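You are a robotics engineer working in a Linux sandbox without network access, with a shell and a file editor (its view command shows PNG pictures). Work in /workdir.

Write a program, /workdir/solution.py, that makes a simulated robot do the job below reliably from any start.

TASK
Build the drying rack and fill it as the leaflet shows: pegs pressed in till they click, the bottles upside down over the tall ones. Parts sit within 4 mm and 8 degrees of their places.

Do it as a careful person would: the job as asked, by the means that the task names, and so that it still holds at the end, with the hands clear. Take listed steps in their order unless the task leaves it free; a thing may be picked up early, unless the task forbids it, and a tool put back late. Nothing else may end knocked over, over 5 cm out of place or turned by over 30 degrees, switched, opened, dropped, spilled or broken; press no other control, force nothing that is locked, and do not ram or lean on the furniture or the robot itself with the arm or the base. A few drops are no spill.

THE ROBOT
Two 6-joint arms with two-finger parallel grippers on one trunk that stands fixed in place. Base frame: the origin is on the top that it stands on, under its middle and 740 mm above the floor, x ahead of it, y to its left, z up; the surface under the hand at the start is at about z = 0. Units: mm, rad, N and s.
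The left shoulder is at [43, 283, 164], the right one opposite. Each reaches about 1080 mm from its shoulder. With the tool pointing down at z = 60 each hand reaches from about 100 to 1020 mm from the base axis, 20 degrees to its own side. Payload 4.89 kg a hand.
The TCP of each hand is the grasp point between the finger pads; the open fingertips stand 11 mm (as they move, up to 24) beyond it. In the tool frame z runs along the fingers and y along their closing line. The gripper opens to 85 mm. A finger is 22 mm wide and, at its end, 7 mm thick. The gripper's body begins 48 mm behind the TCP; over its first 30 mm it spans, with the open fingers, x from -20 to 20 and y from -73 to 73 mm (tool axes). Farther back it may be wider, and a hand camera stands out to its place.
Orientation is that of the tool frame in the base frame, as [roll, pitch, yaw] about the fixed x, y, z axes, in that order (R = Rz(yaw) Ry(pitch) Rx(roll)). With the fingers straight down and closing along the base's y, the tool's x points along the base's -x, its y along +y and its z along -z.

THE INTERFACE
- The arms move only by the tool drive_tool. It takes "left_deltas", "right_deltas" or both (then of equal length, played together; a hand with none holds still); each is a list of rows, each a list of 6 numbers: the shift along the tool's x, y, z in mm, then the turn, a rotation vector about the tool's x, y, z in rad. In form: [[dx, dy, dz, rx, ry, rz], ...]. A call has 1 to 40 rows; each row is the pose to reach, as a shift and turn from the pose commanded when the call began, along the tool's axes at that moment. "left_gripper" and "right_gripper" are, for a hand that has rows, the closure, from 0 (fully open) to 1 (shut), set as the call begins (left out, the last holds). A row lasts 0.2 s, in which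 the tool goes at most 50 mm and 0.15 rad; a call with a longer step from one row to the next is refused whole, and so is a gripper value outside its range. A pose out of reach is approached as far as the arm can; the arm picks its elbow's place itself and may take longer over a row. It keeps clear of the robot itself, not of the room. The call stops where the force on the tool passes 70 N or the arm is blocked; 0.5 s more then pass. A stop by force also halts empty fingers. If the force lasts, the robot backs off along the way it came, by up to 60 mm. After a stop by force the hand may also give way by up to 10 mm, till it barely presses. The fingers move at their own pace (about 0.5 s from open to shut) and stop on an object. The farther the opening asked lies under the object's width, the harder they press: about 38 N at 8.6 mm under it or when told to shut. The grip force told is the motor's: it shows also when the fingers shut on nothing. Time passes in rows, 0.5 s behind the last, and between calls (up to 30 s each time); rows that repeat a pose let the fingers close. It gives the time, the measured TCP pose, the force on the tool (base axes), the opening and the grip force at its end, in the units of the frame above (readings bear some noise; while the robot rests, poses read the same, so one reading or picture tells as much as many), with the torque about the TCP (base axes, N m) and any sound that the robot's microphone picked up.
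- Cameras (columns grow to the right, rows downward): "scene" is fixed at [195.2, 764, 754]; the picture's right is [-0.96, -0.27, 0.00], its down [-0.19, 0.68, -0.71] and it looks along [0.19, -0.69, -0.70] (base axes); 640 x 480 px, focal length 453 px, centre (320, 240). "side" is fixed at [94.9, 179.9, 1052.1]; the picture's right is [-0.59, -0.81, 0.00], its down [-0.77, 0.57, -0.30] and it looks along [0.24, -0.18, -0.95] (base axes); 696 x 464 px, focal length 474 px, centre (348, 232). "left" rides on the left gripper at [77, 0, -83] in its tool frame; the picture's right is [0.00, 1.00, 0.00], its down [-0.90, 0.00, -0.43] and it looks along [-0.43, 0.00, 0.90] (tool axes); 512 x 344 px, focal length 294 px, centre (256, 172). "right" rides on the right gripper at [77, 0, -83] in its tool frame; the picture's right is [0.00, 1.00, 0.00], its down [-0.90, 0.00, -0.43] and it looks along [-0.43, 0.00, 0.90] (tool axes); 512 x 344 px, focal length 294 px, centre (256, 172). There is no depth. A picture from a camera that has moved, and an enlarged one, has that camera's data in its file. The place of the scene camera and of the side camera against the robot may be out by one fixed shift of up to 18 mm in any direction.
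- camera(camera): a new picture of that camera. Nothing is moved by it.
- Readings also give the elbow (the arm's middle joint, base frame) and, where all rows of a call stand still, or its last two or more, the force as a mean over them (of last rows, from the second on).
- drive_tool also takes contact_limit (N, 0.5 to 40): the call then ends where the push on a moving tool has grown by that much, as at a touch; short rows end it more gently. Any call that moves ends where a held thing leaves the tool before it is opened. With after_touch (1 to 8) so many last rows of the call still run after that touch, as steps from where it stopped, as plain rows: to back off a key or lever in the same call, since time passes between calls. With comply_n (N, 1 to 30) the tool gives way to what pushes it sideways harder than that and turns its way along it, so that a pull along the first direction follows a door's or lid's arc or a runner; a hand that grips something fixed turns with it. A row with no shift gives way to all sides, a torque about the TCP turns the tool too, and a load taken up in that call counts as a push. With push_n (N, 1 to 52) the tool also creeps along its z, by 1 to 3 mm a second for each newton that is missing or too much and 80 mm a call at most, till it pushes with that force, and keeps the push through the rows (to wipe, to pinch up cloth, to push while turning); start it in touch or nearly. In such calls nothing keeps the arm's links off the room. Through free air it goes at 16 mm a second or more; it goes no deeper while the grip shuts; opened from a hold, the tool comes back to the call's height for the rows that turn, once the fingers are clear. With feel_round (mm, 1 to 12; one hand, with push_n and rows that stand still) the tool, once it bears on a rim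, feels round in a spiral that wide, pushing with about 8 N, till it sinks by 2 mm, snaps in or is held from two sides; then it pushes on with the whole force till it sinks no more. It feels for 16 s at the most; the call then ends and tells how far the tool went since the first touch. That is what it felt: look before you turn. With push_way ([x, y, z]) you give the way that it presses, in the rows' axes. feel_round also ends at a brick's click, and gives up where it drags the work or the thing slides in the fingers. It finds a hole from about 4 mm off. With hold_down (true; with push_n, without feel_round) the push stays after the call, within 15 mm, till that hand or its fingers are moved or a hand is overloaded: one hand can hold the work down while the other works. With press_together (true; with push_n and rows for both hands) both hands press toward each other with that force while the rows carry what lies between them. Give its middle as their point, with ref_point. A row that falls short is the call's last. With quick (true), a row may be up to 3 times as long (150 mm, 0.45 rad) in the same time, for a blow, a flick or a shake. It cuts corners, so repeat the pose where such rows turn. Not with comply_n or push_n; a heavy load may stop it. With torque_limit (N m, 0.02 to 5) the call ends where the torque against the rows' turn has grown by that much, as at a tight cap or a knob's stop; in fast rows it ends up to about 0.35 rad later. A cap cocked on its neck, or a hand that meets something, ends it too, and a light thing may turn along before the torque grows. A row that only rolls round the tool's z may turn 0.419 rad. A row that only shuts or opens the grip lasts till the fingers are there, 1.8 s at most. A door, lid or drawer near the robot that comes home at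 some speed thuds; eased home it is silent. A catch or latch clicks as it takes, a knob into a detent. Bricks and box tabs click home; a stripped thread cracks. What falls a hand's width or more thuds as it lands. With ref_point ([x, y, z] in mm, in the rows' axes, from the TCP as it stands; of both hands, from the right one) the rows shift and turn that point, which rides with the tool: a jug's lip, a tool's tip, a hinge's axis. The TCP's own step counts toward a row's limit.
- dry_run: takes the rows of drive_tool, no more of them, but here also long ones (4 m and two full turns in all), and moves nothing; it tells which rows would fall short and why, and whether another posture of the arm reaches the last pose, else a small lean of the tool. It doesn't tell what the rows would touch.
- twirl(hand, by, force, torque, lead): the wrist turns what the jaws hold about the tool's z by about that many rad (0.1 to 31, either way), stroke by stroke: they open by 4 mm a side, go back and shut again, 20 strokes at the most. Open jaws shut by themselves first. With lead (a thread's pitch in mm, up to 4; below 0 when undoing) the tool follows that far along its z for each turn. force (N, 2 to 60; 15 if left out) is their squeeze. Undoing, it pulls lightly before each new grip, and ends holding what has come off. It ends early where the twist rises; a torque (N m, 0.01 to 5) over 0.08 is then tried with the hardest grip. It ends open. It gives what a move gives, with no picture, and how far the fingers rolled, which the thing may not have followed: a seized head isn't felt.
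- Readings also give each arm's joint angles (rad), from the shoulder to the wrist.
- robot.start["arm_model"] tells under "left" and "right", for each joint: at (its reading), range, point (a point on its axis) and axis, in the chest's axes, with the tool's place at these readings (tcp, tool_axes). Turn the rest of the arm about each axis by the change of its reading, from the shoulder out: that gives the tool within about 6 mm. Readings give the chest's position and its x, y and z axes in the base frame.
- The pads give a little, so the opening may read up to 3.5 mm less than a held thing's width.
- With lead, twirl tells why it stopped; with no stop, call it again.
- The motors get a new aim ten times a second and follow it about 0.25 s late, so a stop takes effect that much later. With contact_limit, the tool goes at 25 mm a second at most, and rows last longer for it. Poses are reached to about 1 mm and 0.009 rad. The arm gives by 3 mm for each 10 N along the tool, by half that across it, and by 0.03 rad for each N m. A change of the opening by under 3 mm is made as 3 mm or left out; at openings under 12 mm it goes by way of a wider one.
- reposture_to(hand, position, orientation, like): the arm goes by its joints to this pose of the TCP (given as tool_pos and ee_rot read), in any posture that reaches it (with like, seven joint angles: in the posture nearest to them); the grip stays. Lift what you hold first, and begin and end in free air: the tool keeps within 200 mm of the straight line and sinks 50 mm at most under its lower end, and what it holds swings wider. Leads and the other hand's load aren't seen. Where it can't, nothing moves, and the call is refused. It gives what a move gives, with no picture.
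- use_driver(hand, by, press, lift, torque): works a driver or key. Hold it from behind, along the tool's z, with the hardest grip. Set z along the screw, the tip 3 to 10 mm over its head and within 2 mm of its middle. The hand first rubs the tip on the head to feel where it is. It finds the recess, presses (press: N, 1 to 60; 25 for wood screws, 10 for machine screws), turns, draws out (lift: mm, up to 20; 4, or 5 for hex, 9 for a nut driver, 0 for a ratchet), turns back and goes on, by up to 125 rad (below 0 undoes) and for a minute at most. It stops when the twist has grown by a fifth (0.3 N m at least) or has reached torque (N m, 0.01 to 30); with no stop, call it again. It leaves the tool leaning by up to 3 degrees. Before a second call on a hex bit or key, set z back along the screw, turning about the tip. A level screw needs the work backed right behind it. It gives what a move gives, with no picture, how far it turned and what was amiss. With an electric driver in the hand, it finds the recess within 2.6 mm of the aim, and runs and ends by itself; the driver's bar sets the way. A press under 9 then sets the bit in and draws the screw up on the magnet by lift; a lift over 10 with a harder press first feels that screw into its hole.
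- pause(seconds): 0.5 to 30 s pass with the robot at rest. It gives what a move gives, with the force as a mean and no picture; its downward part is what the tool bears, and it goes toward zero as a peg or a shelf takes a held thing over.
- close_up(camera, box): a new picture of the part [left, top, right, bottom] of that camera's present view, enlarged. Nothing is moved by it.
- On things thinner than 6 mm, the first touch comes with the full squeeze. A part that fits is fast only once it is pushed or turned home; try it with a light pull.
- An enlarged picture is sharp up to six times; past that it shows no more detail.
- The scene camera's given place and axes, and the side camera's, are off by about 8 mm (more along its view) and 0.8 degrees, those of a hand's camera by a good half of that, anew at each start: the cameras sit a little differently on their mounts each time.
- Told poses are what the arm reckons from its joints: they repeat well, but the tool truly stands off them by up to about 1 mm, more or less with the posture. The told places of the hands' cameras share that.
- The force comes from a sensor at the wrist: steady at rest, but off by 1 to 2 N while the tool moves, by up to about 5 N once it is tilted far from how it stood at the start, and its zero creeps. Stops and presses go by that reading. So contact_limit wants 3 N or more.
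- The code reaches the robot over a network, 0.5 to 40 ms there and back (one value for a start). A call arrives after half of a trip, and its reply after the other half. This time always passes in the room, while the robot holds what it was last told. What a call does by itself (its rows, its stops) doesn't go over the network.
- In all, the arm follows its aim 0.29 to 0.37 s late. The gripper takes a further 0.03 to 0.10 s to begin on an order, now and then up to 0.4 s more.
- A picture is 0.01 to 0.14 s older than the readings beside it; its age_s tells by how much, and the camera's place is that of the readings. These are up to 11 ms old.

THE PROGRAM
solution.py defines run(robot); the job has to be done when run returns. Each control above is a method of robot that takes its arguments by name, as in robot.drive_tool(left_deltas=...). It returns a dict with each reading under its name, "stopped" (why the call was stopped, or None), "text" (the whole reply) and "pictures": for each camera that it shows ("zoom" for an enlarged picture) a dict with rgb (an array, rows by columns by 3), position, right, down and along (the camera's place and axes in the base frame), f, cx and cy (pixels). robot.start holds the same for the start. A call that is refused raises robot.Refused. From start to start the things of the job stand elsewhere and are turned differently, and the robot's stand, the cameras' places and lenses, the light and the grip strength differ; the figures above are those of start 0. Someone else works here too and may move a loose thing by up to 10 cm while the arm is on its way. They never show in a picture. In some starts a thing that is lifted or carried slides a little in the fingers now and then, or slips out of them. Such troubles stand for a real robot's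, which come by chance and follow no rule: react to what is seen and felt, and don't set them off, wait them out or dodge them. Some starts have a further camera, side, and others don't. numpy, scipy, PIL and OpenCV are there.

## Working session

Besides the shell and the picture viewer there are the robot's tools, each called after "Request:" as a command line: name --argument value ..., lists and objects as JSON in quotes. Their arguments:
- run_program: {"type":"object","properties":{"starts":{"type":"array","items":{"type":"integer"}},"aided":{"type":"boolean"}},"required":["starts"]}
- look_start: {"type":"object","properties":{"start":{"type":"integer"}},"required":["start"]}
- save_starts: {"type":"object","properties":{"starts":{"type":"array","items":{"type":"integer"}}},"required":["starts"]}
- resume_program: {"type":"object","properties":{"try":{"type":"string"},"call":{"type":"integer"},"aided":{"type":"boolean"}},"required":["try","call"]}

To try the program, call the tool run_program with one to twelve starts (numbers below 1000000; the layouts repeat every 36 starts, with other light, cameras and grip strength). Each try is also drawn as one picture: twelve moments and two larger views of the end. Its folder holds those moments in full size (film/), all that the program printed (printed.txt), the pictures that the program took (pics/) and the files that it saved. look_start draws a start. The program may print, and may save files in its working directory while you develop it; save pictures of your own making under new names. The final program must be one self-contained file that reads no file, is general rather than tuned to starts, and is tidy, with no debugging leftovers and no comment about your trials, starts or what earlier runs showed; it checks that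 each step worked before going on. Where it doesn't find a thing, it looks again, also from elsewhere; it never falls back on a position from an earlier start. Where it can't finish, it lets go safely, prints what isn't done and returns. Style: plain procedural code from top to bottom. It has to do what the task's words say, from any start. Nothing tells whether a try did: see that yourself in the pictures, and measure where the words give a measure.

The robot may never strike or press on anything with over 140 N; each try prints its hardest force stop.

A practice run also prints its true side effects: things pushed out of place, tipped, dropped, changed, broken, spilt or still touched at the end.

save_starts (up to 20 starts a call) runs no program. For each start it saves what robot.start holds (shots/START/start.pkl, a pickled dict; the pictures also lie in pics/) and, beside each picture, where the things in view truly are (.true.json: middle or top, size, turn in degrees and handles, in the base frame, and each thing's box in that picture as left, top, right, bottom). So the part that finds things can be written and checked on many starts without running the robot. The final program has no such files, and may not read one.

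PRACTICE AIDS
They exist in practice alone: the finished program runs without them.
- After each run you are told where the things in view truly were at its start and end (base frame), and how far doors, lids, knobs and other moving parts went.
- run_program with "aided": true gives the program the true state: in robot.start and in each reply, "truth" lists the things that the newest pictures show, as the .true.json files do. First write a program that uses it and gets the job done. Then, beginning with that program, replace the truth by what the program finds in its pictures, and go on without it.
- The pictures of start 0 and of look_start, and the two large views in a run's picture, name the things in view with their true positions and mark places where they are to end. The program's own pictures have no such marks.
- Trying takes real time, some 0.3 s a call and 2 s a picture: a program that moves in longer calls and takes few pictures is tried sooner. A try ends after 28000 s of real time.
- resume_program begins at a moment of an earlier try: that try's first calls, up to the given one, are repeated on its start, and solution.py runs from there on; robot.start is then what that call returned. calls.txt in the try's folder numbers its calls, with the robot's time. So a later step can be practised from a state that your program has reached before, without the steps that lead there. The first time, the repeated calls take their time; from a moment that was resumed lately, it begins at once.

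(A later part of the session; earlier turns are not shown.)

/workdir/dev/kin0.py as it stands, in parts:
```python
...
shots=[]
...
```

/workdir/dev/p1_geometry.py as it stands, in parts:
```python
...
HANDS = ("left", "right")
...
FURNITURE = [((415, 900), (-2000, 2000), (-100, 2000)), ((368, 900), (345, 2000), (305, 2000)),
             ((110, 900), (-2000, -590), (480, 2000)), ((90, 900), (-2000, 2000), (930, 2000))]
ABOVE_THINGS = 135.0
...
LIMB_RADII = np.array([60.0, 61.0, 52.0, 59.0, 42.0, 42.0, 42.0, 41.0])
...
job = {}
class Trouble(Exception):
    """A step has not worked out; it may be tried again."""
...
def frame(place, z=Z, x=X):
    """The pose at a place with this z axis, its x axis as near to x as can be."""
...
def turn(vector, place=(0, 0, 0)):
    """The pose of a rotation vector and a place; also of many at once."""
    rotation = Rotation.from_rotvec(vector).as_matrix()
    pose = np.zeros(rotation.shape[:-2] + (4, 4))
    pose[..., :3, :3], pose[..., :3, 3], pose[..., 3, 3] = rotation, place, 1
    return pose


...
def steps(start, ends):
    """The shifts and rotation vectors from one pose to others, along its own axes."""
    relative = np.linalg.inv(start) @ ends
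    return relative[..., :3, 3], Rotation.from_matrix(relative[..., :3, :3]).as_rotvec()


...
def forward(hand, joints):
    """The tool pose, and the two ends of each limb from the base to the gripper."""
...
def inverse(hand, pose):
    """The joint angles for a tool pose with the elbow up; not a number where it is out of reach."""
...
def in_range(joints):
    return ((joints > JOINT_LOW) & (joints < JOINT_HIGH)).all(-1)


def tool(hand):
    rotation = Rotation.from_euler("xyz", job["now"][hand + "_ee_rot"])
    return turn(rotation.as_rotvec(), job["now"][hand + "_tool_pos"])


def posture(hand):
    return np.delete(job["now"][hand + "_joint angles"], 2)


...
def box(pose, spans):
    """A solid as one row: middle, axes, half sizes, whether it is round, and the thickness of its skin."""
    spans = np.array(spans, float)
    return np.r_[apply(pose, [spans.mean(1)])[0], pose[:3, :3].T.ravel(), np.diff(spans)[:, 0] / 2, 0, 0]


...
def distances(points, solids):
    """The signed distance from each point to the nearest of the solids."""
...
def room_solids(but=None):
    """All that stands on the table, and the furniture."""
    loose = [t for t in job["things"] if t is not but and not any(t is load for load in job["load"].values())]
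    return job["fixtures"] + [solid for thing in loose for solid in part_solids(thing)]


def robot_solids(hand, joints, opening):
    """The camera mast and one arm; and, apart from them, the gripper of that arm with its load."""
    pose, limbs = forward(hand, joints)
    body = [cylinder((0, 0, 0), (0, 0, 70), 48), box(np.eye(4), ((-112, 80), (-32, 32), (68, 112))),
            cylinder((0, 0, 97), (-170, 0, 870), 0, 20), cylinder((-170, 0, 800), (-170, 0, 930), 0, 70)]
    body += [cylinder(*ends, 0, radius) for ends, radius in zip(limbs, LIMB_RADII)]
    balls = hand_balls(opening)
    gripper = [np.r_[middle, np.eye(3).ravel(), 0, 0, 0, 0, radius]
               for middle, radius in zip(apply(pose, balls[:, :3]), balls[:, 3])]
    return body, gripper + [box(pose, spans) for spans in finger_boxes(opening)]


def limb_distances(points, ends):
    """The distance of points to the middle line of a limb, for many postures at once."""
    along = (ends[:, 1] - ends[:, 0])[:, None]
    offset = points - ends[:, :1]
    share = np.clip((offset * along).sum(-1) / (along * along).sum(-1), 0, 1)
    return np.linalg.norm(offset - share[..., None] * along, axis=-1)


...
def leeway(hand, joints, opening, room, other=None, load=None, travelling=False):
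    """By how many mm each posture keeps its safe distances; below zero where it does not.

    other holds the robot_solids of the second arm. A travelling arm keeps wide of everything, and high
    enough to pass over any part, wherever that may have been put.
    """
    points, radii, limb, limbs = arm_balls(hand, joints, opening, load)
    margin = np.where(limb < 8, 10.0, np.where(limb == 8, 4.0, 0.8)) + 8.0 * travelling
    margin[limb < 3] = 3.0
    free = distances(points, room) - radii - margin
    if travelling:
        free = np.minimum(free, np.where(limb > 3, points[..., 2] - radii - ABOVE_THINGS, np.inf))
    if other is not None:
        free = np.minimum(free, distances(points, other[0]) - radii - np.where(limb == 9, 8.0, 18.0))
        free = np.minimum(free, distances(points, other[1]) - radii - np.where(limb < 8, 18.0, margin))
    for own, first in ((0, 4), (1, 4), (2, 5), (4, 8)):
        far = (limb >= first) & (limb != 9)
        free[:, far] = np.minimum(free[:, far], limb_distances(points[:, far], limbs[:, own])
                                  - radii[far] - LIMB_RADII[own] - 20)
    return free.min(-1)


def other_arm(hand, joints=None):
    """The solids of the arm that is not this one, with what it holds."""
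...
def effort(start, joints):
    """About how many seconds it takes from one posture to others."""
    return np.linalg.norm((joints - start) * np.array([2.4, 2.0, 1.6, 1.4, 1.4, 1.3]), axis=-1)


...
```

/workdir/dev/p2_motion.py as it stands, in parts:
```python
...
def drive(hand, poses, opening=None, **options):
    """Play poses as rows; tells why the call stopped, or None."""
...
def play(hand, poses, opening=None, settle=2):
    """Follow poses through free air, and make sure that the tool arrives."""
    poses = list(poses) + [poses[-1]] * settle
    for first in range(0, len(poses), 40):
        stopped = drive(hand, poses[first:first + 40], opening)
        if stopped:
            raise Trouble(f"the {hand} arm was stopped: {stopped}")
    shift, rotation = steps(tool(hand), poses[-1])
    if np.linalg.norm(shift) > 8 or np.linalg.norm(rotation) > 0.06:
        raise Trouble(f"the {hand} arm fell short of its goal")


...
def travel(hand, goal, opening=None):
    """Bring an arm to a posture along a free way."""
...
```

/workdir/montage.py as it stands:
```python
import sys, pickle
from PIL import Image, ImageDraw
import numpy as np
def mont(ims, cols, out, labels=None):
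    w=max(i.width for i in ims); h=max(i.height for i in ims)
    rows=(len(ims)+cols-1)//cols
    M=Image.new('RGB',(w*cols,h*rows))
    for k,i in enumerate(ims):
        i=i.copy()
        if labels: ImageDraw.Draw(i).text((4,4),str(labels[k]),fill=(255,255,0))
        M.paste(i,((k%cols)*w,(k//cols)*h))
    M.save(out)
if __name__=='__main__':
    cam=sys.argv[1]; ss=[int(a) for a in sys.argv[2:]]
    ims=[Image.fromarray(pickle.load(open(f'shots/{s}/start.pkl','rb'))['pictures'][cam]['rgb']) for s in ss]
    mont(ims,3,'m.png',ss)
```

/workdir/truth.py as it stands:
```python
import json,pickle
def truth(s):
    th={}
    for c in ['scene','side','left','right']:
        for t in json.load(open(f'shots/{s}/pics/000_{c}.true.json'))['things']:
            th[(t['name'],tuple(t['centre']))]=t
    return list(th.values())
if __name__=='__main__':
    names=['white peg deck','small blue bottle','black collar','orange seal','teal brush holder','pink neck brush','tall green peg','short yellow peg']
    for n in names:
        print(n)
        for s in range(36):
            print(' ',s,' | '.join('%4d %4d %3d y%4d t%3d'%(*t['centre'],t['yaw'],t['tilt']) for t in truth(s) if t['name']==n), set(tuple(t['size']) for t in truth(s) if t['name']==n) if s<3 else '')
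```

```bash
cd /workdir
cat dev/kin0.py | sed -n 45,120p; cat dev/show.py; python3 - <<'E'
import pickle
S=pickle.load(open('/workdir/runs/005_start24/shots.pkl','rb'))
for i,s in enumerate(S): print(i,s.get('tag'),s['rgb'].shape,round(s['f']),[round(v) for v in s['position']])
print(S[0].keys())
E
```

```text
        e, n = c * X + s * Y, c * Y - s * X
        q5 = np.arccos((tz * n).sum(-1))
        ph = np.arctan2(-(tz * e).sum(-1), -tz[..., 2])
        u = np.cos(ph)[..., None] * e - np.sin(ph)[..., None] * Z
        w = p - 100 * u
        r, h = (w * e).sum(-1), w[..., 2]
        q3 = np.arccos((r * r + h * h - 425 ** 2 - 392 ** 2) / (2 * 425 * 392))
        q2 = np.arctan2(r, h) - np.arctan2(392 * np.sin(q3), 425 + 392 * np.cos(q3))
    q4 = (q2 + q3 - ph + 1.3) % (2 * np.pi) - 1.3
    q6 = np.arctan2(-(tx * np.cross(tz, u)).sum(-1), -(tx * u).sum(-1))
    return np.stack([q1, q2, q3, q4, q5, q6], -1)

def pose(hand):
    r = state["now"]; T = np.eye(4)
    T[:3, :3] = Rotation.from_euler("xyz", r[hand + "_ee_rot"]).as_matrix(); T[:3, 3] = r[hand + "_tool_pos"]
    return T

def joints(hand):
    return np.array(state["now"][hand + "_joint angles"])[[0, 1, 3, 4, 5, 6]]

def drive(paths, **kw):
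    for hand, P in paths.items():
        D = np.linalg.inv(pose(hand)) @ np.array(P)
        kw[hand + "_deltas"] = np.hstack([D[:, :3, 3], Rotation.from_matrix(D[:, :3, :3]).as_rotvec()]).tolist()
    t=time.time()
    state["now"] = state["robot"].drive_tool(**kw)
    if state['now']['stopped']: print('STOPPED', state['now']['stopped'])
    return state["now"]

def gap_between(A, B):
    return np.linalg.norm(A[:3, 3] - B[:3, 3]), Rotation.from_matrix(A[:3, :3].T @ B[:3, :3]).magnitude()

def jmove(goals, settle=2, **kw):
    qs={h:(inverse(h,g) if np.shape(g)==(4,4) else np.array(g)) for h,g in goals.items()}
    q0={h:inverse(h,pose(h)) for h in qs}
    n=1
    while True:
        P={h:forward(h,np.linspace(q0[h],qs[h],n+1)) for h in qs}
        if all(max(d/45,a/0.14)<1 for h in P for d,a in [gap_between(P[h][i],P[h][i+1]) for i in range(n)]): break
        n+=1
    P={h:list(p[1:])+[p[-1]]*settle for h,p in P.items()}
    for i in range(0,n+settle,38):
        r=drive({h:p[i:i+38] for h,p in P.items()},**kw)
    for h in qs:
        d,a=gap_between(pose(h),P[h][-1])
        if d>2: print('off',h,d,a,r['text'])
    return r

def line(hand,T,step=45,settle=2,**kw):
    A=pose(hand); d,a=gap_between(A,T); n=int(max(d/step,a/0.14))+1
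    w=Rotation.from_matrix(A[:3,:3].T@T[:3,:3]).as_rotvec(); P=[]
    for k in range(1,n+1):
        B=A.copy(); B[:3,3]+= (T[:3,3]-A[:3,3])*k/n; B[:3,:3]=A[:3,:3]@Rotation.from_rotvec(w*k/n).as_matrix(); P.append(B)
    return drive({hand:P+[T]*settle},**kw)

CAM=np.eye(4); CAM[:3,:3]=np.array([[0,1,0],[-0.9028,0,-0.4302],[-0.4302,0,0.9028]]).T; CAM[:3,3]=[77,0,-83]
def campose(target,dist,az,el,roll=None):
    """tool pose so the camera looks at target from azimuth az, elevation el"""
    az,el=np.radians([az,el])
    v=np.array([np.cos(az)*np.cos(el),np.sin(az)*np.cos(el),np.sin(el)])
    right=np.array([np.sin(az),-np.cos(az),0]) if roll is None else np.array([np.sin(np.radians(roll)),-np.cos(np.radians(roll)),0])
    return frame(np.array(target)+v*dist,-v,right)@np.linalg.inv(CAM)
shots=[]
def snap(cam,box=None,tag=''):
    t=time.time()
    r=state['robot'].camera(camera=cam) if box is None else state['robot'].close_up(camera=cam,box=[float(b) for b in box])
    p=dict(list(r['pictures'].values())[0]); p['cam']=cam; p['tag']=tag
    p['tool']={h:pose(h) for h in SIDE}; p['q']={h:joints(h) for h in SIDE}; p['gap']={h:state['now'][h+'_finger_gap'] for h in SIDE}
    shots.append(p); return p
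def project(p,P):
    d=np.asarray(P,float)-p['position']; z=d@p['along']
    return np.stack([p['cx']+p['f']*(d@p['right'])/z,p['cy']+p['f']*(d@p['down'])/z],-1)
def zoomat(cam,P,half,tag=''):
    C=pose(cam)@CAM; d=np.linalg.inv(C)@np.append(P,1); f=state['robot'].start['pictures'][cam]['f']
    u,v=256+f*d[0]/d[2],172+f*d[1]/d[2]; h=max(half*f/d[2],172/6); w=h*512/344
    u=np.clip(u,w,512-w); v=np.clip(v,h,344-h)
import sys,pickle
sys.path.insert(0,'/workdir')
from montage import mont
from PIL import Image
S=pickle.load(open(sys.argv[1],'rb')); cols=int(sys.argv[2]); idx=eval(sys.argv[3]) if len(sys.argv)>3 else range(len(S))
mont([Image.fromarray(S[i]['rgb']) for i in idx],cols,'/workdir/m.png',[f"{i} {S[i].get('tag','')}" for i in idx])
0 deckL (344, 512, 3) 387 [409, 249, 282]
1 deckL (344, 512, 3) 645 [410, 249, 462]
2 deckL (344, 512, 3) 360 [248, 249, 204]
3 deckL (344, 512, 3) 601 [168, 247, 354]
4 deckL (344, 512, 3) 430 [357, 250, 307]
5 deckL (344, 512, 3) 429 [359, 249, 307]
6 deckL (344, 512, 3) 388 [311, 108, 219]
7 deckL (344, 512, 3) 386 [309, 392, 217]
8 collar (344, 512, 3) 1518 [269, 291, 235]
9 ypeg (344, 512, 3) 1539 [269, 291, 235]
10 stand (344, 512, 3) 962 [269, 291, 235]
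11 collar (344, 512, 3) 1594 [149, 291, 212]
12 ypeg (344, 512, 3) 1636 [149, 291, 212]
13 stand (344, 512, 3) 901 [149, 291, 212]
14 collar (344, 512, 3) 1513 [271, 166, 195]
15 ypeg (344, 512, 3) 1761 [271, 166, 195]
16 stand (344, 512, 3) 877 [271, 166, 195]
17 collar (344, 512, 3) 1518 [163, 200, 184]
18 ypeg (344, 512, 3) 1737 [163, 200, 184]
19 stand (344, 512, 3) 797 [163, 200, 184]
20 leaf (344, 512, 3) 294 [285, 33, 447]
21 leaf (344, 512, 3) 294 [394, 223, 448]
22 pole (344, 512, 3) 294 [194, 113, 509]
23 trayR (344, 512, 3) 397 [309, -30, 320]
24 trayR (344, 512, 3) 595 [310, -29, 469]
25 trayR (344, 512, 3) 384 [216, -192, 241]
26 trayR (344, 512, 3) 397 [258, -30, 314]
27 trayR (344, 512, 3) 397 [259, -30, 314]
28 trayR (344, 512, 3) 397 [128, -94, 249]
29 right (344, 512, 3) 294 [389, -300, 389]
30 bottle (344, 512, 3) 873 [389, -300, 389]
31 brush (344, 512, 3) 784 [389, -300, 389]
32 seal (344, 512, 3) 1762 [389, -300, 389]
33 gpeg (344, 512, 3) 1150 [389, -300, 389]
34 right (344, 512, 3) 294 [399, -488, 330]
35 bottle (344, 512, 3) 789 [399, -488, 330]
36 brush (344, 512, 3) 712 [399, -488, 330]
37 seal (344, 512, 3) 1764 [399, -488, 330]
38 gpeg (344, 512, 3) 1374 [399, -488, 330]
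39 right (344, 512, 3) 294 [237, -436, 312]
40 bottle (344, 512, 3) 906 [237, -436, 312]
41 brush (344, 512, 3) 715 [237, -436, 312]
42 seal (344, 512, 3) 1761 [237, -436, 312]
43 gpeg (344, 512, 3) 1033 [237, -436, 312]
44 lying (344, 512, 3) 688 [474, -495, 280]
45 lying (344, 512, 3) 688 [316, -495, 219]
46 lying (344, 512, 3) 688 [482, -646, 233]
47 leaf (344, 512, 3) 294 [396, -263, 448]
48 pole (344, 512, 3) 294 [194, -112, 509]
49 side85 (344, 512, 3) 294 [400, -179, 443]
50 side42 (344, 512, 3) 294 [400, -179, 443]
51 side13 (344, 512, 3) 294 [400, -179, 443]
52 side0 (344, 512, 3) 294 [400, -179, 443]
53 front85 (344, 512, 3) 651 [400, -179, 443]
54 own (344, 512, 3) 294 [323, 129, 342]
55 front64 (344, 512, 3) 651 [400, -179, 443]
56 own (344, 512, 3) 294 [323, 129, 342]
57 front42 (344, 512, 3) 651 [400, -179, 443]
58 own (344, 512, 3) 294 [323, 129, 342]
59 front25 (344, 512, 3) 651 [400, -179, 443]
60 own (344, 512, 3) 294 [323, 129, 342]
61 front13 (344, 512, 3) 651 [400, -179, 443]
62 own (344, 512, 3) 294 [323, 129, 342]
63 front0 (344, 512, 3) 651 [400, -179, 443]
64 own (344, 512, 3) 294 [323, 129, 342]
dict_keys(['position', 'right', 'down', 'along', 'f', 'cx', 'cy', 'age_s', 'rgb', 'cam', 'tag', 'tool', 'q', 'gap'])
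```

```bash
cd /workdir; python3 dev/show.py runs/005_start24/shots.pkl 3 "[0,8,9,20,23,29,35,44,60]"
```

```text
(no output)
```

View /workdir/m.png

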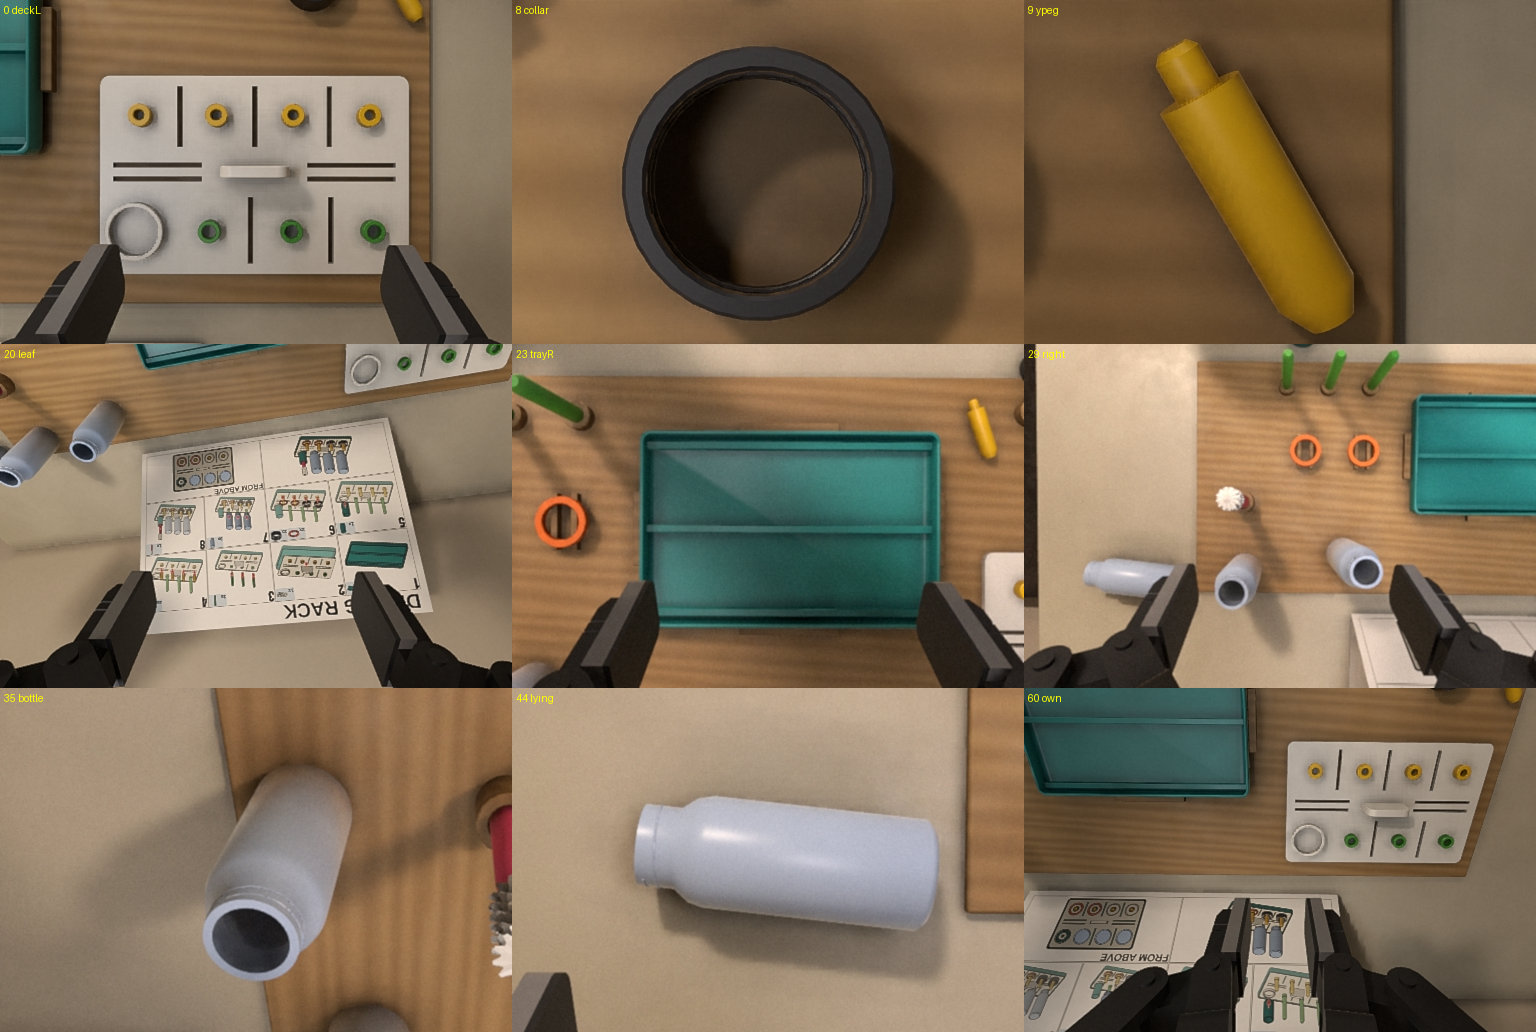

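```bash
cd /workdir; python3 - <<'E'
import re
p='dev/p1_geometry.py'; s=open(p).read()
s=s.replace("""             ((110, 900), (-2000, -590), (480, 2000)), ((90, 900), (-2000, 2000), (930, 2000))]""","""             ((90, 900), (-2000, -620), (490, 2000)), ((90, 900), (-2000, 2000), (880, 2000))]""")
s=s.replace("box(np.eye(4), ((-112, 80), (-32, 32), (68, 112)))","box(np.eye(4), ((-105, 68), (-20, 20), (75, 105)))")
s=s.replace("np.where(limb == 9, 8.0, 18.0))","np.where(limb == 9, 18.0, 22.0))")
s=s.replace("""    for own, first in ((0, 4), (1, 4), (2, 5), (4, 8)):""","""    for own, first, safe in ((0, 4, 22), (1, 4, 24), (2, 5, 40), (4, 8, 20)):""")
s=s.replace("- radii[far] - LIMB_RADII[own] - 20)","- radii[far] - LIMB_RADII[own] - safe)")
open(p,'w').write(s)
p='dev/p2_motion.py'; s=open(p).read()
s=s.replace("""    poses = list(poses) + [poses[-1]] * settle
    for first in range(0, len(poses), 40):
        stopped = drive(hand, poses[first:first + 40], opening)
        if stopped:
            raise Trouble(f"the {hand} arm was stopped: {stopped}")
""","""    poses = np.array(list(poses) + [poses[-1]] * settle)
    first = 0
    while first < len(poses):
        too_far = np.linalg.norm(steps(tool(hand), poses[first:first + 40])[1], axis=1) > 2.9
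        count = np.argmax(too_far) if too_far.any() else 40
        stopped = drive(hand, poses[first:first + count], opening)
        if stopped:
            raise Trouble(f"the {hand} arm was stopped: {stopped}")
        first += count
""")
open(p,'w').write(s)
E
cat > dev/e5.py <<'E'

import pickle,time
CAMERA = frame((77, 0, -83), z=(-0.4302, 0, 0.9028), x=Y)
views=[]
def picture(hand, box):
    r=job['robot'].close_up(camera=hand, box=[float(b) for b in box])
    shot=r['pictures']['zoom']
    return shot, r.get('truth')
def wide(hand,tag=''):
    tiles=[[picture(hand,(u,v,u+256,v+172)) for u in (0,256)] for v in (0,172)]
    s=tiles[0][0][0]
    views.append(dict(hand=hand,tag=tag,rgb=np.vstack([np.hstack([t[0]['rgb'] for t in row]) for row in tiles]),mount=frame(s['position'],s['along'],s['right']),f=s['f'],centre=np.array([s['cx'],s['cy']]),
        centres=[(t[0]['cx'],t[0]['cy']) for row in tiles for t in row],now={k:v for k,v in job['now'].items() if k not in('pictures','text','truth')},truth=[t[1] for row in tiles for t in row]))
def viewpoint(hand,point,dist,tilts=(0,15,30),w=1.0):
    C=[]
    for t in tilts:
        for az in (np.arange(8)*np.pi/4 if t else [0]):
            d=np.array([np.sin(np.radians(t))*np.cos(az),np.sin(np.radians(t))*np.sin(az),np.cos(np.radians(t))])
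            for r in np.arange(12)*np.pi/6:
                C.append((frame(np.array(point)+d*dist,-d,[np.cos(r),np.sin(r),0])@turn([-0.08,0,0])@np.linalg.inv(CAMERA),t))
    P=np.array([c[0] for c in C]); Q=inverse(hand,P); t=np.array([c[1] for c in C]); ok=in_range(Q); Q=Q[ok]; t=t[ok]
    ok=leeway(hand,Q,85,room_solids(),other_arm(hand),travelling=True)>0; Q=Q[ok]; t=t[ok]
    return Q[np.argmin(effort(posture(hand),Q)+w*t/10)]
def run(robot):
    job.update(robot=robot, now=robot.start, things=[], fixtures=[], load={h:None for h in HANDS}, random=np.random.default_rng(0))
    tr=[t for t in robot.start['truth'] if 'tray' in t['name']]
    job['fixtures']=[box(np.eye(4),((480,900),(-400,450),(0,290))),box(np.eye(4),((680,900),(-2000,2000),(0,2000))),box(np.eye(4),((350,900),(-2000,-490),(490,2000))),box(np.eye(4),((630,900),(225,2000),(305,2000)))]
    for hand,s in (('left',1),('right',-1)):
        for p,d in (([330,s*150,0],500),([300,s*480,0],460),([130,s*330,0],420)):
            try:
                travel(hand,viewpoint(hand,p,d)); wide(hand,str(p))
            except Exception as e: print(hand,p,repr(e))
        if hand=='left': travel(hand,viewpoint(hand,[300,480,0],460))
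    for v in views: v['rgb']=cv2.imencode('.png',v['rgb'])[1]
    pickle.dump(views,open('views.pkl','wb'))
    print(job['now']['time'],views[0]['centres'],views[0]['f'])
E
cat dev/p1_geometry.py dev/p2_motion.py dev/e5.py > solution.py; python3 -c "
import pickle
s=pickle.load(open('shots/0/start.pkl','rb')); print(s.keys())
from truth import truth
print(truth(0)[:2] if isinstance(truth(0),list) else list(truth(0).items())[:2])"; df -h /workdir | tail -1
```

```text
dict_keys(['stopped', 'text', 'time', 'left_tool_pos', 'left_ee_rot', 'left_contact_force', 'left_moment', 'left_finger_gap', 'left_grip_force', 'left_joint angles', 'left_elbow', 'right_tool_pos', 'right_ee_rot', 'right_contact_force', 'right_moment', 'right_finger_gap', 'right_grip_force', 'right_joint angles', 'right_elbow', 'chest position', 'chest axes', 'pictures', 'arm_model'])
[{'name': 'white peg deck', 'centre': [419.0, 346.0, 24.0], 'size': [223.0, 143.0, 36.0], 'yaw': -104.0, 'tilt': 0, 'foot_top_z': [6.0, 42.0]}, {'name': 'small blue bottle', 'centre': [408.0, -98.0, 62.0], 'size': [44.0, 44.0, 112.0], 'yaw': 25.0, 'tilt': 0, 'foot_top_z': [6.0, 118.0]}]
/dev/vda        252G  1.7G   80G   3% /
```

Request:
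run_program --starts '[0,2]' --aided true

```text
start 0: the program ran to its end; ended at 17 s after 31 calls; force stops 0; side effects: none; picture: runs/008_start0/film.png
truly, at the start (base frame, mm): white peg deck middle [419.0, 346.0, 24.0], turned -104.0 degrees; small blue bottle middle [408.0, -98.0, 62.0], turned 25.0 degrees; small blue bottle middle [431.0, -179.0, 62.0], turned -141.0 degrees; small blue bottle middle [485.0, -287.0, 62.0], turned -132.0 degrees; black collar middle [267.0, 405.0, 15.0], turned 81.0 degrees; orange seal middle [315.0, -100.0, 17.0], turned -90.0 degrees; black collar middle [187.0, 74.0, 13.0], turned 50.0 degrees; orange seal middle [315.0, -175.0, 17.0], turned -90.0 degrees; teal brush holder middle [138.0, -273.0, 31.0], turned 107.0 degrees; pink neck brush middle [382.0, -255.0, 70.0], turned -90.0 degrees; tall green peg middle [230.0, -90.0, 51.0], turned -90.0 degrees; tall green peg middle [230.0, -145.0, 51.0], turned -90.0 degrees; tall green peg middle [230.0, -200.0, 51.0], turned -90.0 degrees; short yellow peg middle [140.0, 319.0, 6.0], turned -157.0 degrees; short yellow peg middle [232.0, 458.0, 12.0], turned 54.0 degrees; short yellow peg middle [177.0, 404.0, 6.0], turned 82.0 degrees
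truly, at the end (base frame, mm): white peg deck middle [419.0, 346.0, 24.0], turned -104.0 degrees; small blue bottle middle [408.0, -98.0, 62.0], turned 25.0 degrees; small blue bottle middle [431.0, -179.0, 62.0], turned -141.0 degrees; small blue bottle middle [485.0, -287.0, 62.0], turned -132.0 degrees; black collar middle [267.0, 405.0, 15.0], turned 81.0 degrees; orange seal middle [315.0, -100.0, 17.0], turned -90.0 degrees; black collar middle [187.0, 74.0, 13.0], turned 50.0 degrees; orange seal middle [315.0, -175.0, 17.0], turned -90.0 degrees; teal brush holder middle [138.0, -273.0, 31.0], turned 107.0 degrees; pink neck brush middle [382.0, -255.0, 70.0], turned -90.0 degrees; tall green peg middle [230.0, -90.0, 51.0], turned -90.0 degrees; tall green peg middle [230.0, -145.0, 51.0], turned -90.0 degrees; tall green peg middle [230.0, -200.0, 51.0], turned -90.0 degrees; short yellow peg middle [140.0, 319.0, 6.0], turned -157.0 degrees; short yellow peg middle [232.0, 458.0, 12.0], turned 54.0 degrees; short yellow peg middle [177.0, 404.0, 6.0], turned 82.0 degrees
17.0 [(512.0, 344.0), (0.0, 344.0), (512.0, 0.0), (0.0, 0.0)] 587.8

start 2: the program ran to its end; ended at 17 s after 31 calls; force stops 0; side effects: none; picture: runs/008_start2/film.png
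truly, at the start (base frame, mm): white peg deck middle [427.0, 279.0, 24.0], turned 90.0 degrees; small blue bottle middle [436.0, 60.0, 62.0], turned -95.0 degrees; small blue bottle middle [581.0, -252.0, 21.0], turned -102.0 degrees; small blue bottle middle [467.0, -363.0, 62.0], turned -172.0 degrees; black collar middle [287.0, 337.0, 15.0], turned 28.0 degrees; orange seal middle [315.0, -150.0, 17.0], turned -90.0 degrees; black collar middle [285.0, 180.0, 15.0], turned -92.0 degrees; orange seal middle [315.0, -225.0, 17.0], turned -90.0 degrees; teal brush holder middle [273.0, -353.0, 37.0], turned -172.0 degrees; pink neck brush middle [382.0, -305.0, 70.0], turned -90.0 degrees; tall green peg middle [230.0, -140.0, 51.0], turned -90.0 degrees; tall green peg middle [230.0, -195.0, 51.0], turned -90.0 degrees; tall green peg middle [230.0, -250.0, 51.0], turned -90.0 degrees; short yellow peg middle [177.0, 388.0, 8.0], turned 111.0 degrees; short yellow peg middle [223.0, 363.0, 12.0], turned 40.0 degrees; short yellow peg middle [225.0, 419.0, 12.0], turned -75.0 degrees
truly, at the end (base frame, mm): white peg deck middle [427.0, 279.0, 24.0], turned 90.0 degrees; small blue bottle middle [436.0, 60.0, 62.0], turned -95.0 degrees; small blue bottle middle [581.0, -252.0, 21.0], turned -102.0 degrees; small blue bottle middle [467.0, -363.0, 62.0], turned -172.0 degrees; black collar middle [287.0, 337.0, 15.0], turned 28.0 degrees; orange seal middle [315.0, -150.0, 17.0], turned -90.0 degrees; black collar middle [285.0, 180.0, 15.0], turned -92.0 degrees; orange seal middle [315.0, -225.0, 17.0], turned -90.0 degrees; teal brush holder middle [273.0, -353.0, 37.0], turned -172.0 degrees; pink neck brush middle [382.0, -305.0, 70.0], turned -90.0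 degrees; tall green peg middle [230.0, -140.0, 51.0], turned -90.0 degrees; tall green peg middle [230.0, -195.0, 51.0], turned -90.0 degrees; tall green peg middle [230.0, -250.0, 51.0], turned -90.0 degrees; short yellow peg middle [177.0, 388.0, 8.0], turned 111.0 degrees; short yellow peg middle [223.0, 363.0, 12.0], turned 40.0 degrees; short yellow peg middle [225.0, 419.0, 12.0], turned -75.0 degrees
17.2 [(512.0, 344.0), (0.0, 344.0), (512.0, 0.0), (0.0, 0.0)] 587.8
```

```bash
cd /workdir; cat > dev/vs.py <<'E'
import sys,pickle,cv2,numpy as np,glob
sys.path.insert(0,'/workdir')
def load(p):
    V=pickle.load(open(p,'rb'))
    for v in V:
        if v['rgb'].ndim<3: v['rgb']=cv2.imdecode(v['rgb'],1)
    return V
def sheet(ims,cols,out='/workdir/m.png',w=512,labels=None):
    h=int(w*344/512); rows=-(-len(ims)//cols); M=np.zeros((rows*h,cols*w,3),np.uint8)
    for i,im in enumerate(ims):
        if im.ndim==2: im=np.dstack([im]*3)
        s=min(w/im.shape[1],h/im.shape[0]); im=cv2.resize(np.ascontiguousarray(im).astype(np.uint8),(int(im.shape[1]*s),int(im.shape[0]*s)),interpolation=cv2.INTER_AREA)
        cv2.putText(im,str(labels[i] if labels else i),(3,12),0,0.42,(255,255,0),1,cv2.LINE_AA)
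        M[i//cols*h:i//cols*h+im.shape[0],i%cols*w:i%cols*w+im.shape[1]]=im
    cv2.imwrite(out,M[...,::-1])
if __name__=='__main__':
    V=load(sys.argv[1]); idx=eval(sys.argv[3]) if len(sys.argv)>3 else range(len(V))
    sheet([V[i]['rgb'] for i in idx],int(sys.argv[2]),labels=[f"{i} {V[i]['hand']} {V[i].get('tag','')}" for i in idx])
E
python3 dev/vs.py runs/008_start0/views.pkl 3; python3 - <<'E'
import sys; sys.path.insert(0,'/workdir/dev')
from vs import *
V=load('/workdir/runs/008_start0/views.pkl')
for v in V[:3]: print([[t['name'][-8:] for t in tt] for tt in v['truth']])
E
```

```text
[['peg deck', 'e bottle', 'e bottle', 'e bottle', 'k collar', 'nge seal', 'k collar', 'nge seal', 'h holder', 'ck brush', 'reen peg', 'reen peg', 'reen peg', 'llow peg', 'llow peg', 'llow peg'], ['peg deck', 'e bottle', 'e bottle', 'e bottle', 'k collar', 'nge seal', 'k collar', 'nge seal', 'h holder', 'ck brush', 'reen peg', 'reen peg', 'reen peg', 'llow peg', 'llow peg', 'llow peg'], ['peg deck', 'e bottle', 'e bottle', 'e bottle', 'k collar', 'nge seal', 'k collar', 'nge seal', 'h holder', 'ck brush', 'reen peg', 'reen peg', 'reen peg', 'llow peg', 'llow peg', 'llow peg'], ['peg deck', 'e bottle', 'e bottle', 'e bottle', 'k collar', 'nge seal', 'k collar', 'nge seal', 'h holder', 'ck brush', 'reen peg', 'reen peg', 'reen peg', 'llow peg', 'llow peg', 'llow peg']]
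[['peg deck', 'e bottle', 'e bottle', 'e bottle', 'k collar', 'nge seal', 'k collar', 'nge seal', 'h holder', 'ck brush', 'reen peg', 'reen peg', 'reen peg', 'llow peg', 'llow peg', 'llow peg'], ['peg deck', 'e bottle', 'e bottle', 'e bottle', 'k collar', 'nge seal', 'k collar', 'nge seal', 'h holder', 'ck brush', 'reen peg', 'reen peg', 'reen peg', 'llow peg', 'llow peg', 'llow peg'], ['peg deck', 'e bottle', 'e bottle', 'e bottle', 'k collar', 'nge seal', 'k collar', 'nge seal', 'h holder', 'ck brush', 'reen peg', 'reen peg', 'reen peg', 'llow peg', 'llow peg', 'llow peg'], ['peg deck', 'e bottle', 'e bottle', 'e bottle', 'k collar', 'nge seal', 'k collar', 'nge seal', 'h holder', 'ck brush', 'reen peg', 'reen peg', 'reen peg', 'llow peg', 'llow peg', 'llow peg']]
[['peg deck', 'e bottle', 'e bottle', 'e bottle', 'k collar', 'nge seal', 'k collar', 'nge seal', 'h holder', 'ck brush', 'reen peg', 'reen peg', 'reen peg', 'llow peg', 'llow peg', 'llow peg'], ['peg deck', 'e bottle', 'e bottle', 'e bottle', 'k collar', 'nge seal', 'k collar', 'nge seal', 'h holder', 'ck brush', 'reen peg', 'reen peg', 'reen peg', 'llow peg', 'llow peg', 'llow peg'], ['peg deck', 'e bottle', 'e bottle', 'e bottle', 'k collar', 'nge seal', 'k collar', 'nge seal', 'h holder', 'ck brush', 'reen peg', 'reen peg', 'reen peg', 'llow peg', 'llow peg', 'llow peg'], ['peg deck', 'e bottle', 'e bottle', 'e bottle', 'k collar', 'nge seal', 'k collar', 'nge seal', 'h holder', 'ck brush', 'reen peg', 'reen peg', 'reen peg', 'llow peg', 'llow peg', 'llow peg']]
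```

View /workdir/m.png

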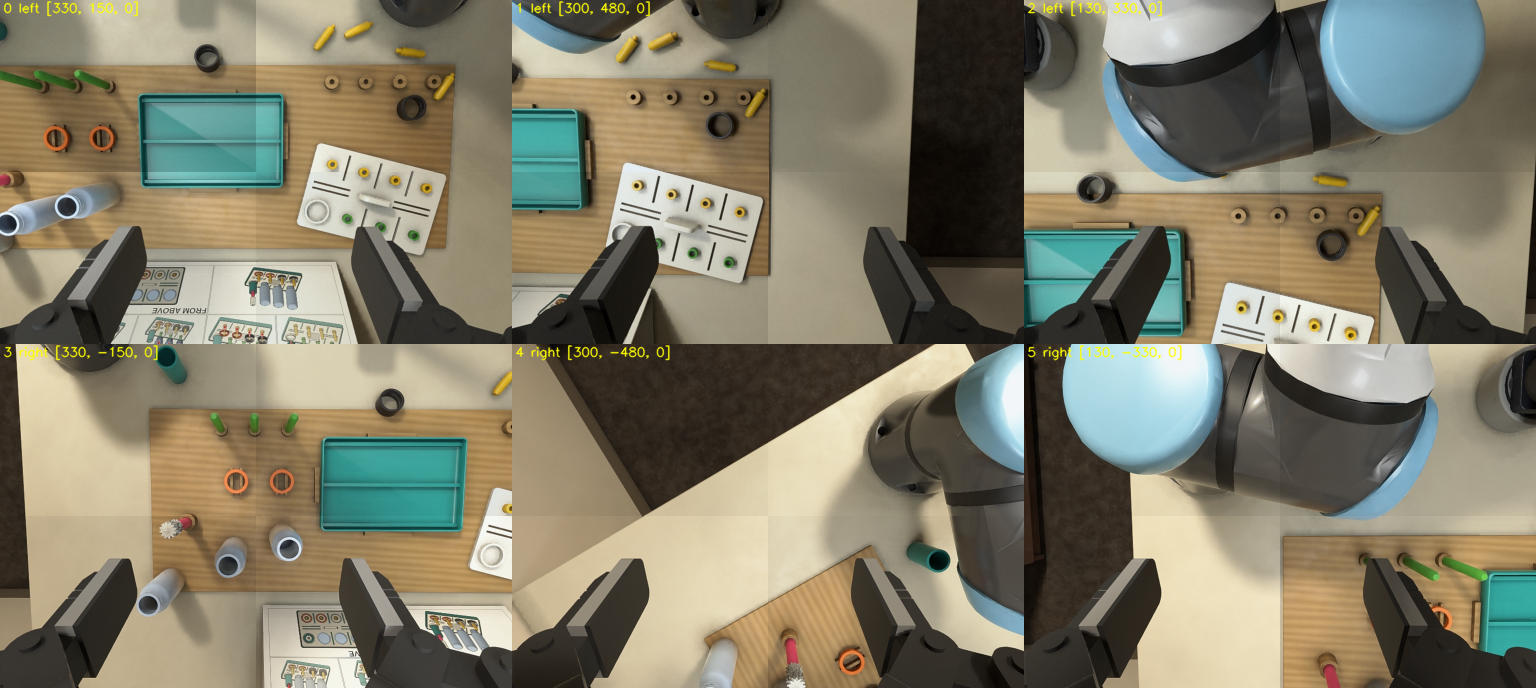

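```bash
cd /workdir; python3 - <<'E'
s=open('dev/e5.py').read()
s=s.replace("""    return Q[np.argmin(effort(posture(hand),Q)+w*t/10)]""","""    P,limbs=forward(hand,Q); eye=(P@CAMERA)[:,:3,3]; sh=np.linspace(0.15,0.9,10)
    rays=eye[:,None]+sh[:,None]*(np.array(point)-eye)[:,None]
    free=np.min([limb_distances(rays,limbs[:,i])-LIMB_RADII[i] for i in range(5)]+[distances(rays,sum(other_arm(hand),[]))],0)
    ok=(free>35*sh).all(1); Q=Q[ok]; t=t[ok]
    return Q[np.argmin(effort(posture(hand),Q)+w*t/10)]""")
s=s.replace("for p,d in (([330,s*150,0],500),([300,s*480,0],460),([130,s*330,0],420)):","for p,d in (([330,s*150,0],500),([300,s*480,0],460),([130,s*280,0],420),([300,s*300,0],300)):")
s=s.replace("travel(hand,viewpoint(hand,p,d));","travel(hand,viewpoint(hand,p,d,(0,15,30,40)));")
s=s.replace(",truth=[t[1] for row in tiles for t in row]",",truth=tiles[0][0][1]")
s=s.replace("    print(job['now']['time'],views[0]['centres'],views[0]['f'])\n","")
open('dev/e5.py','w').write(s)
E
cat dev/p1_geometry.py dev/p2_motion.py dev/e5.py > solution.py
```

```text
(no output)
```

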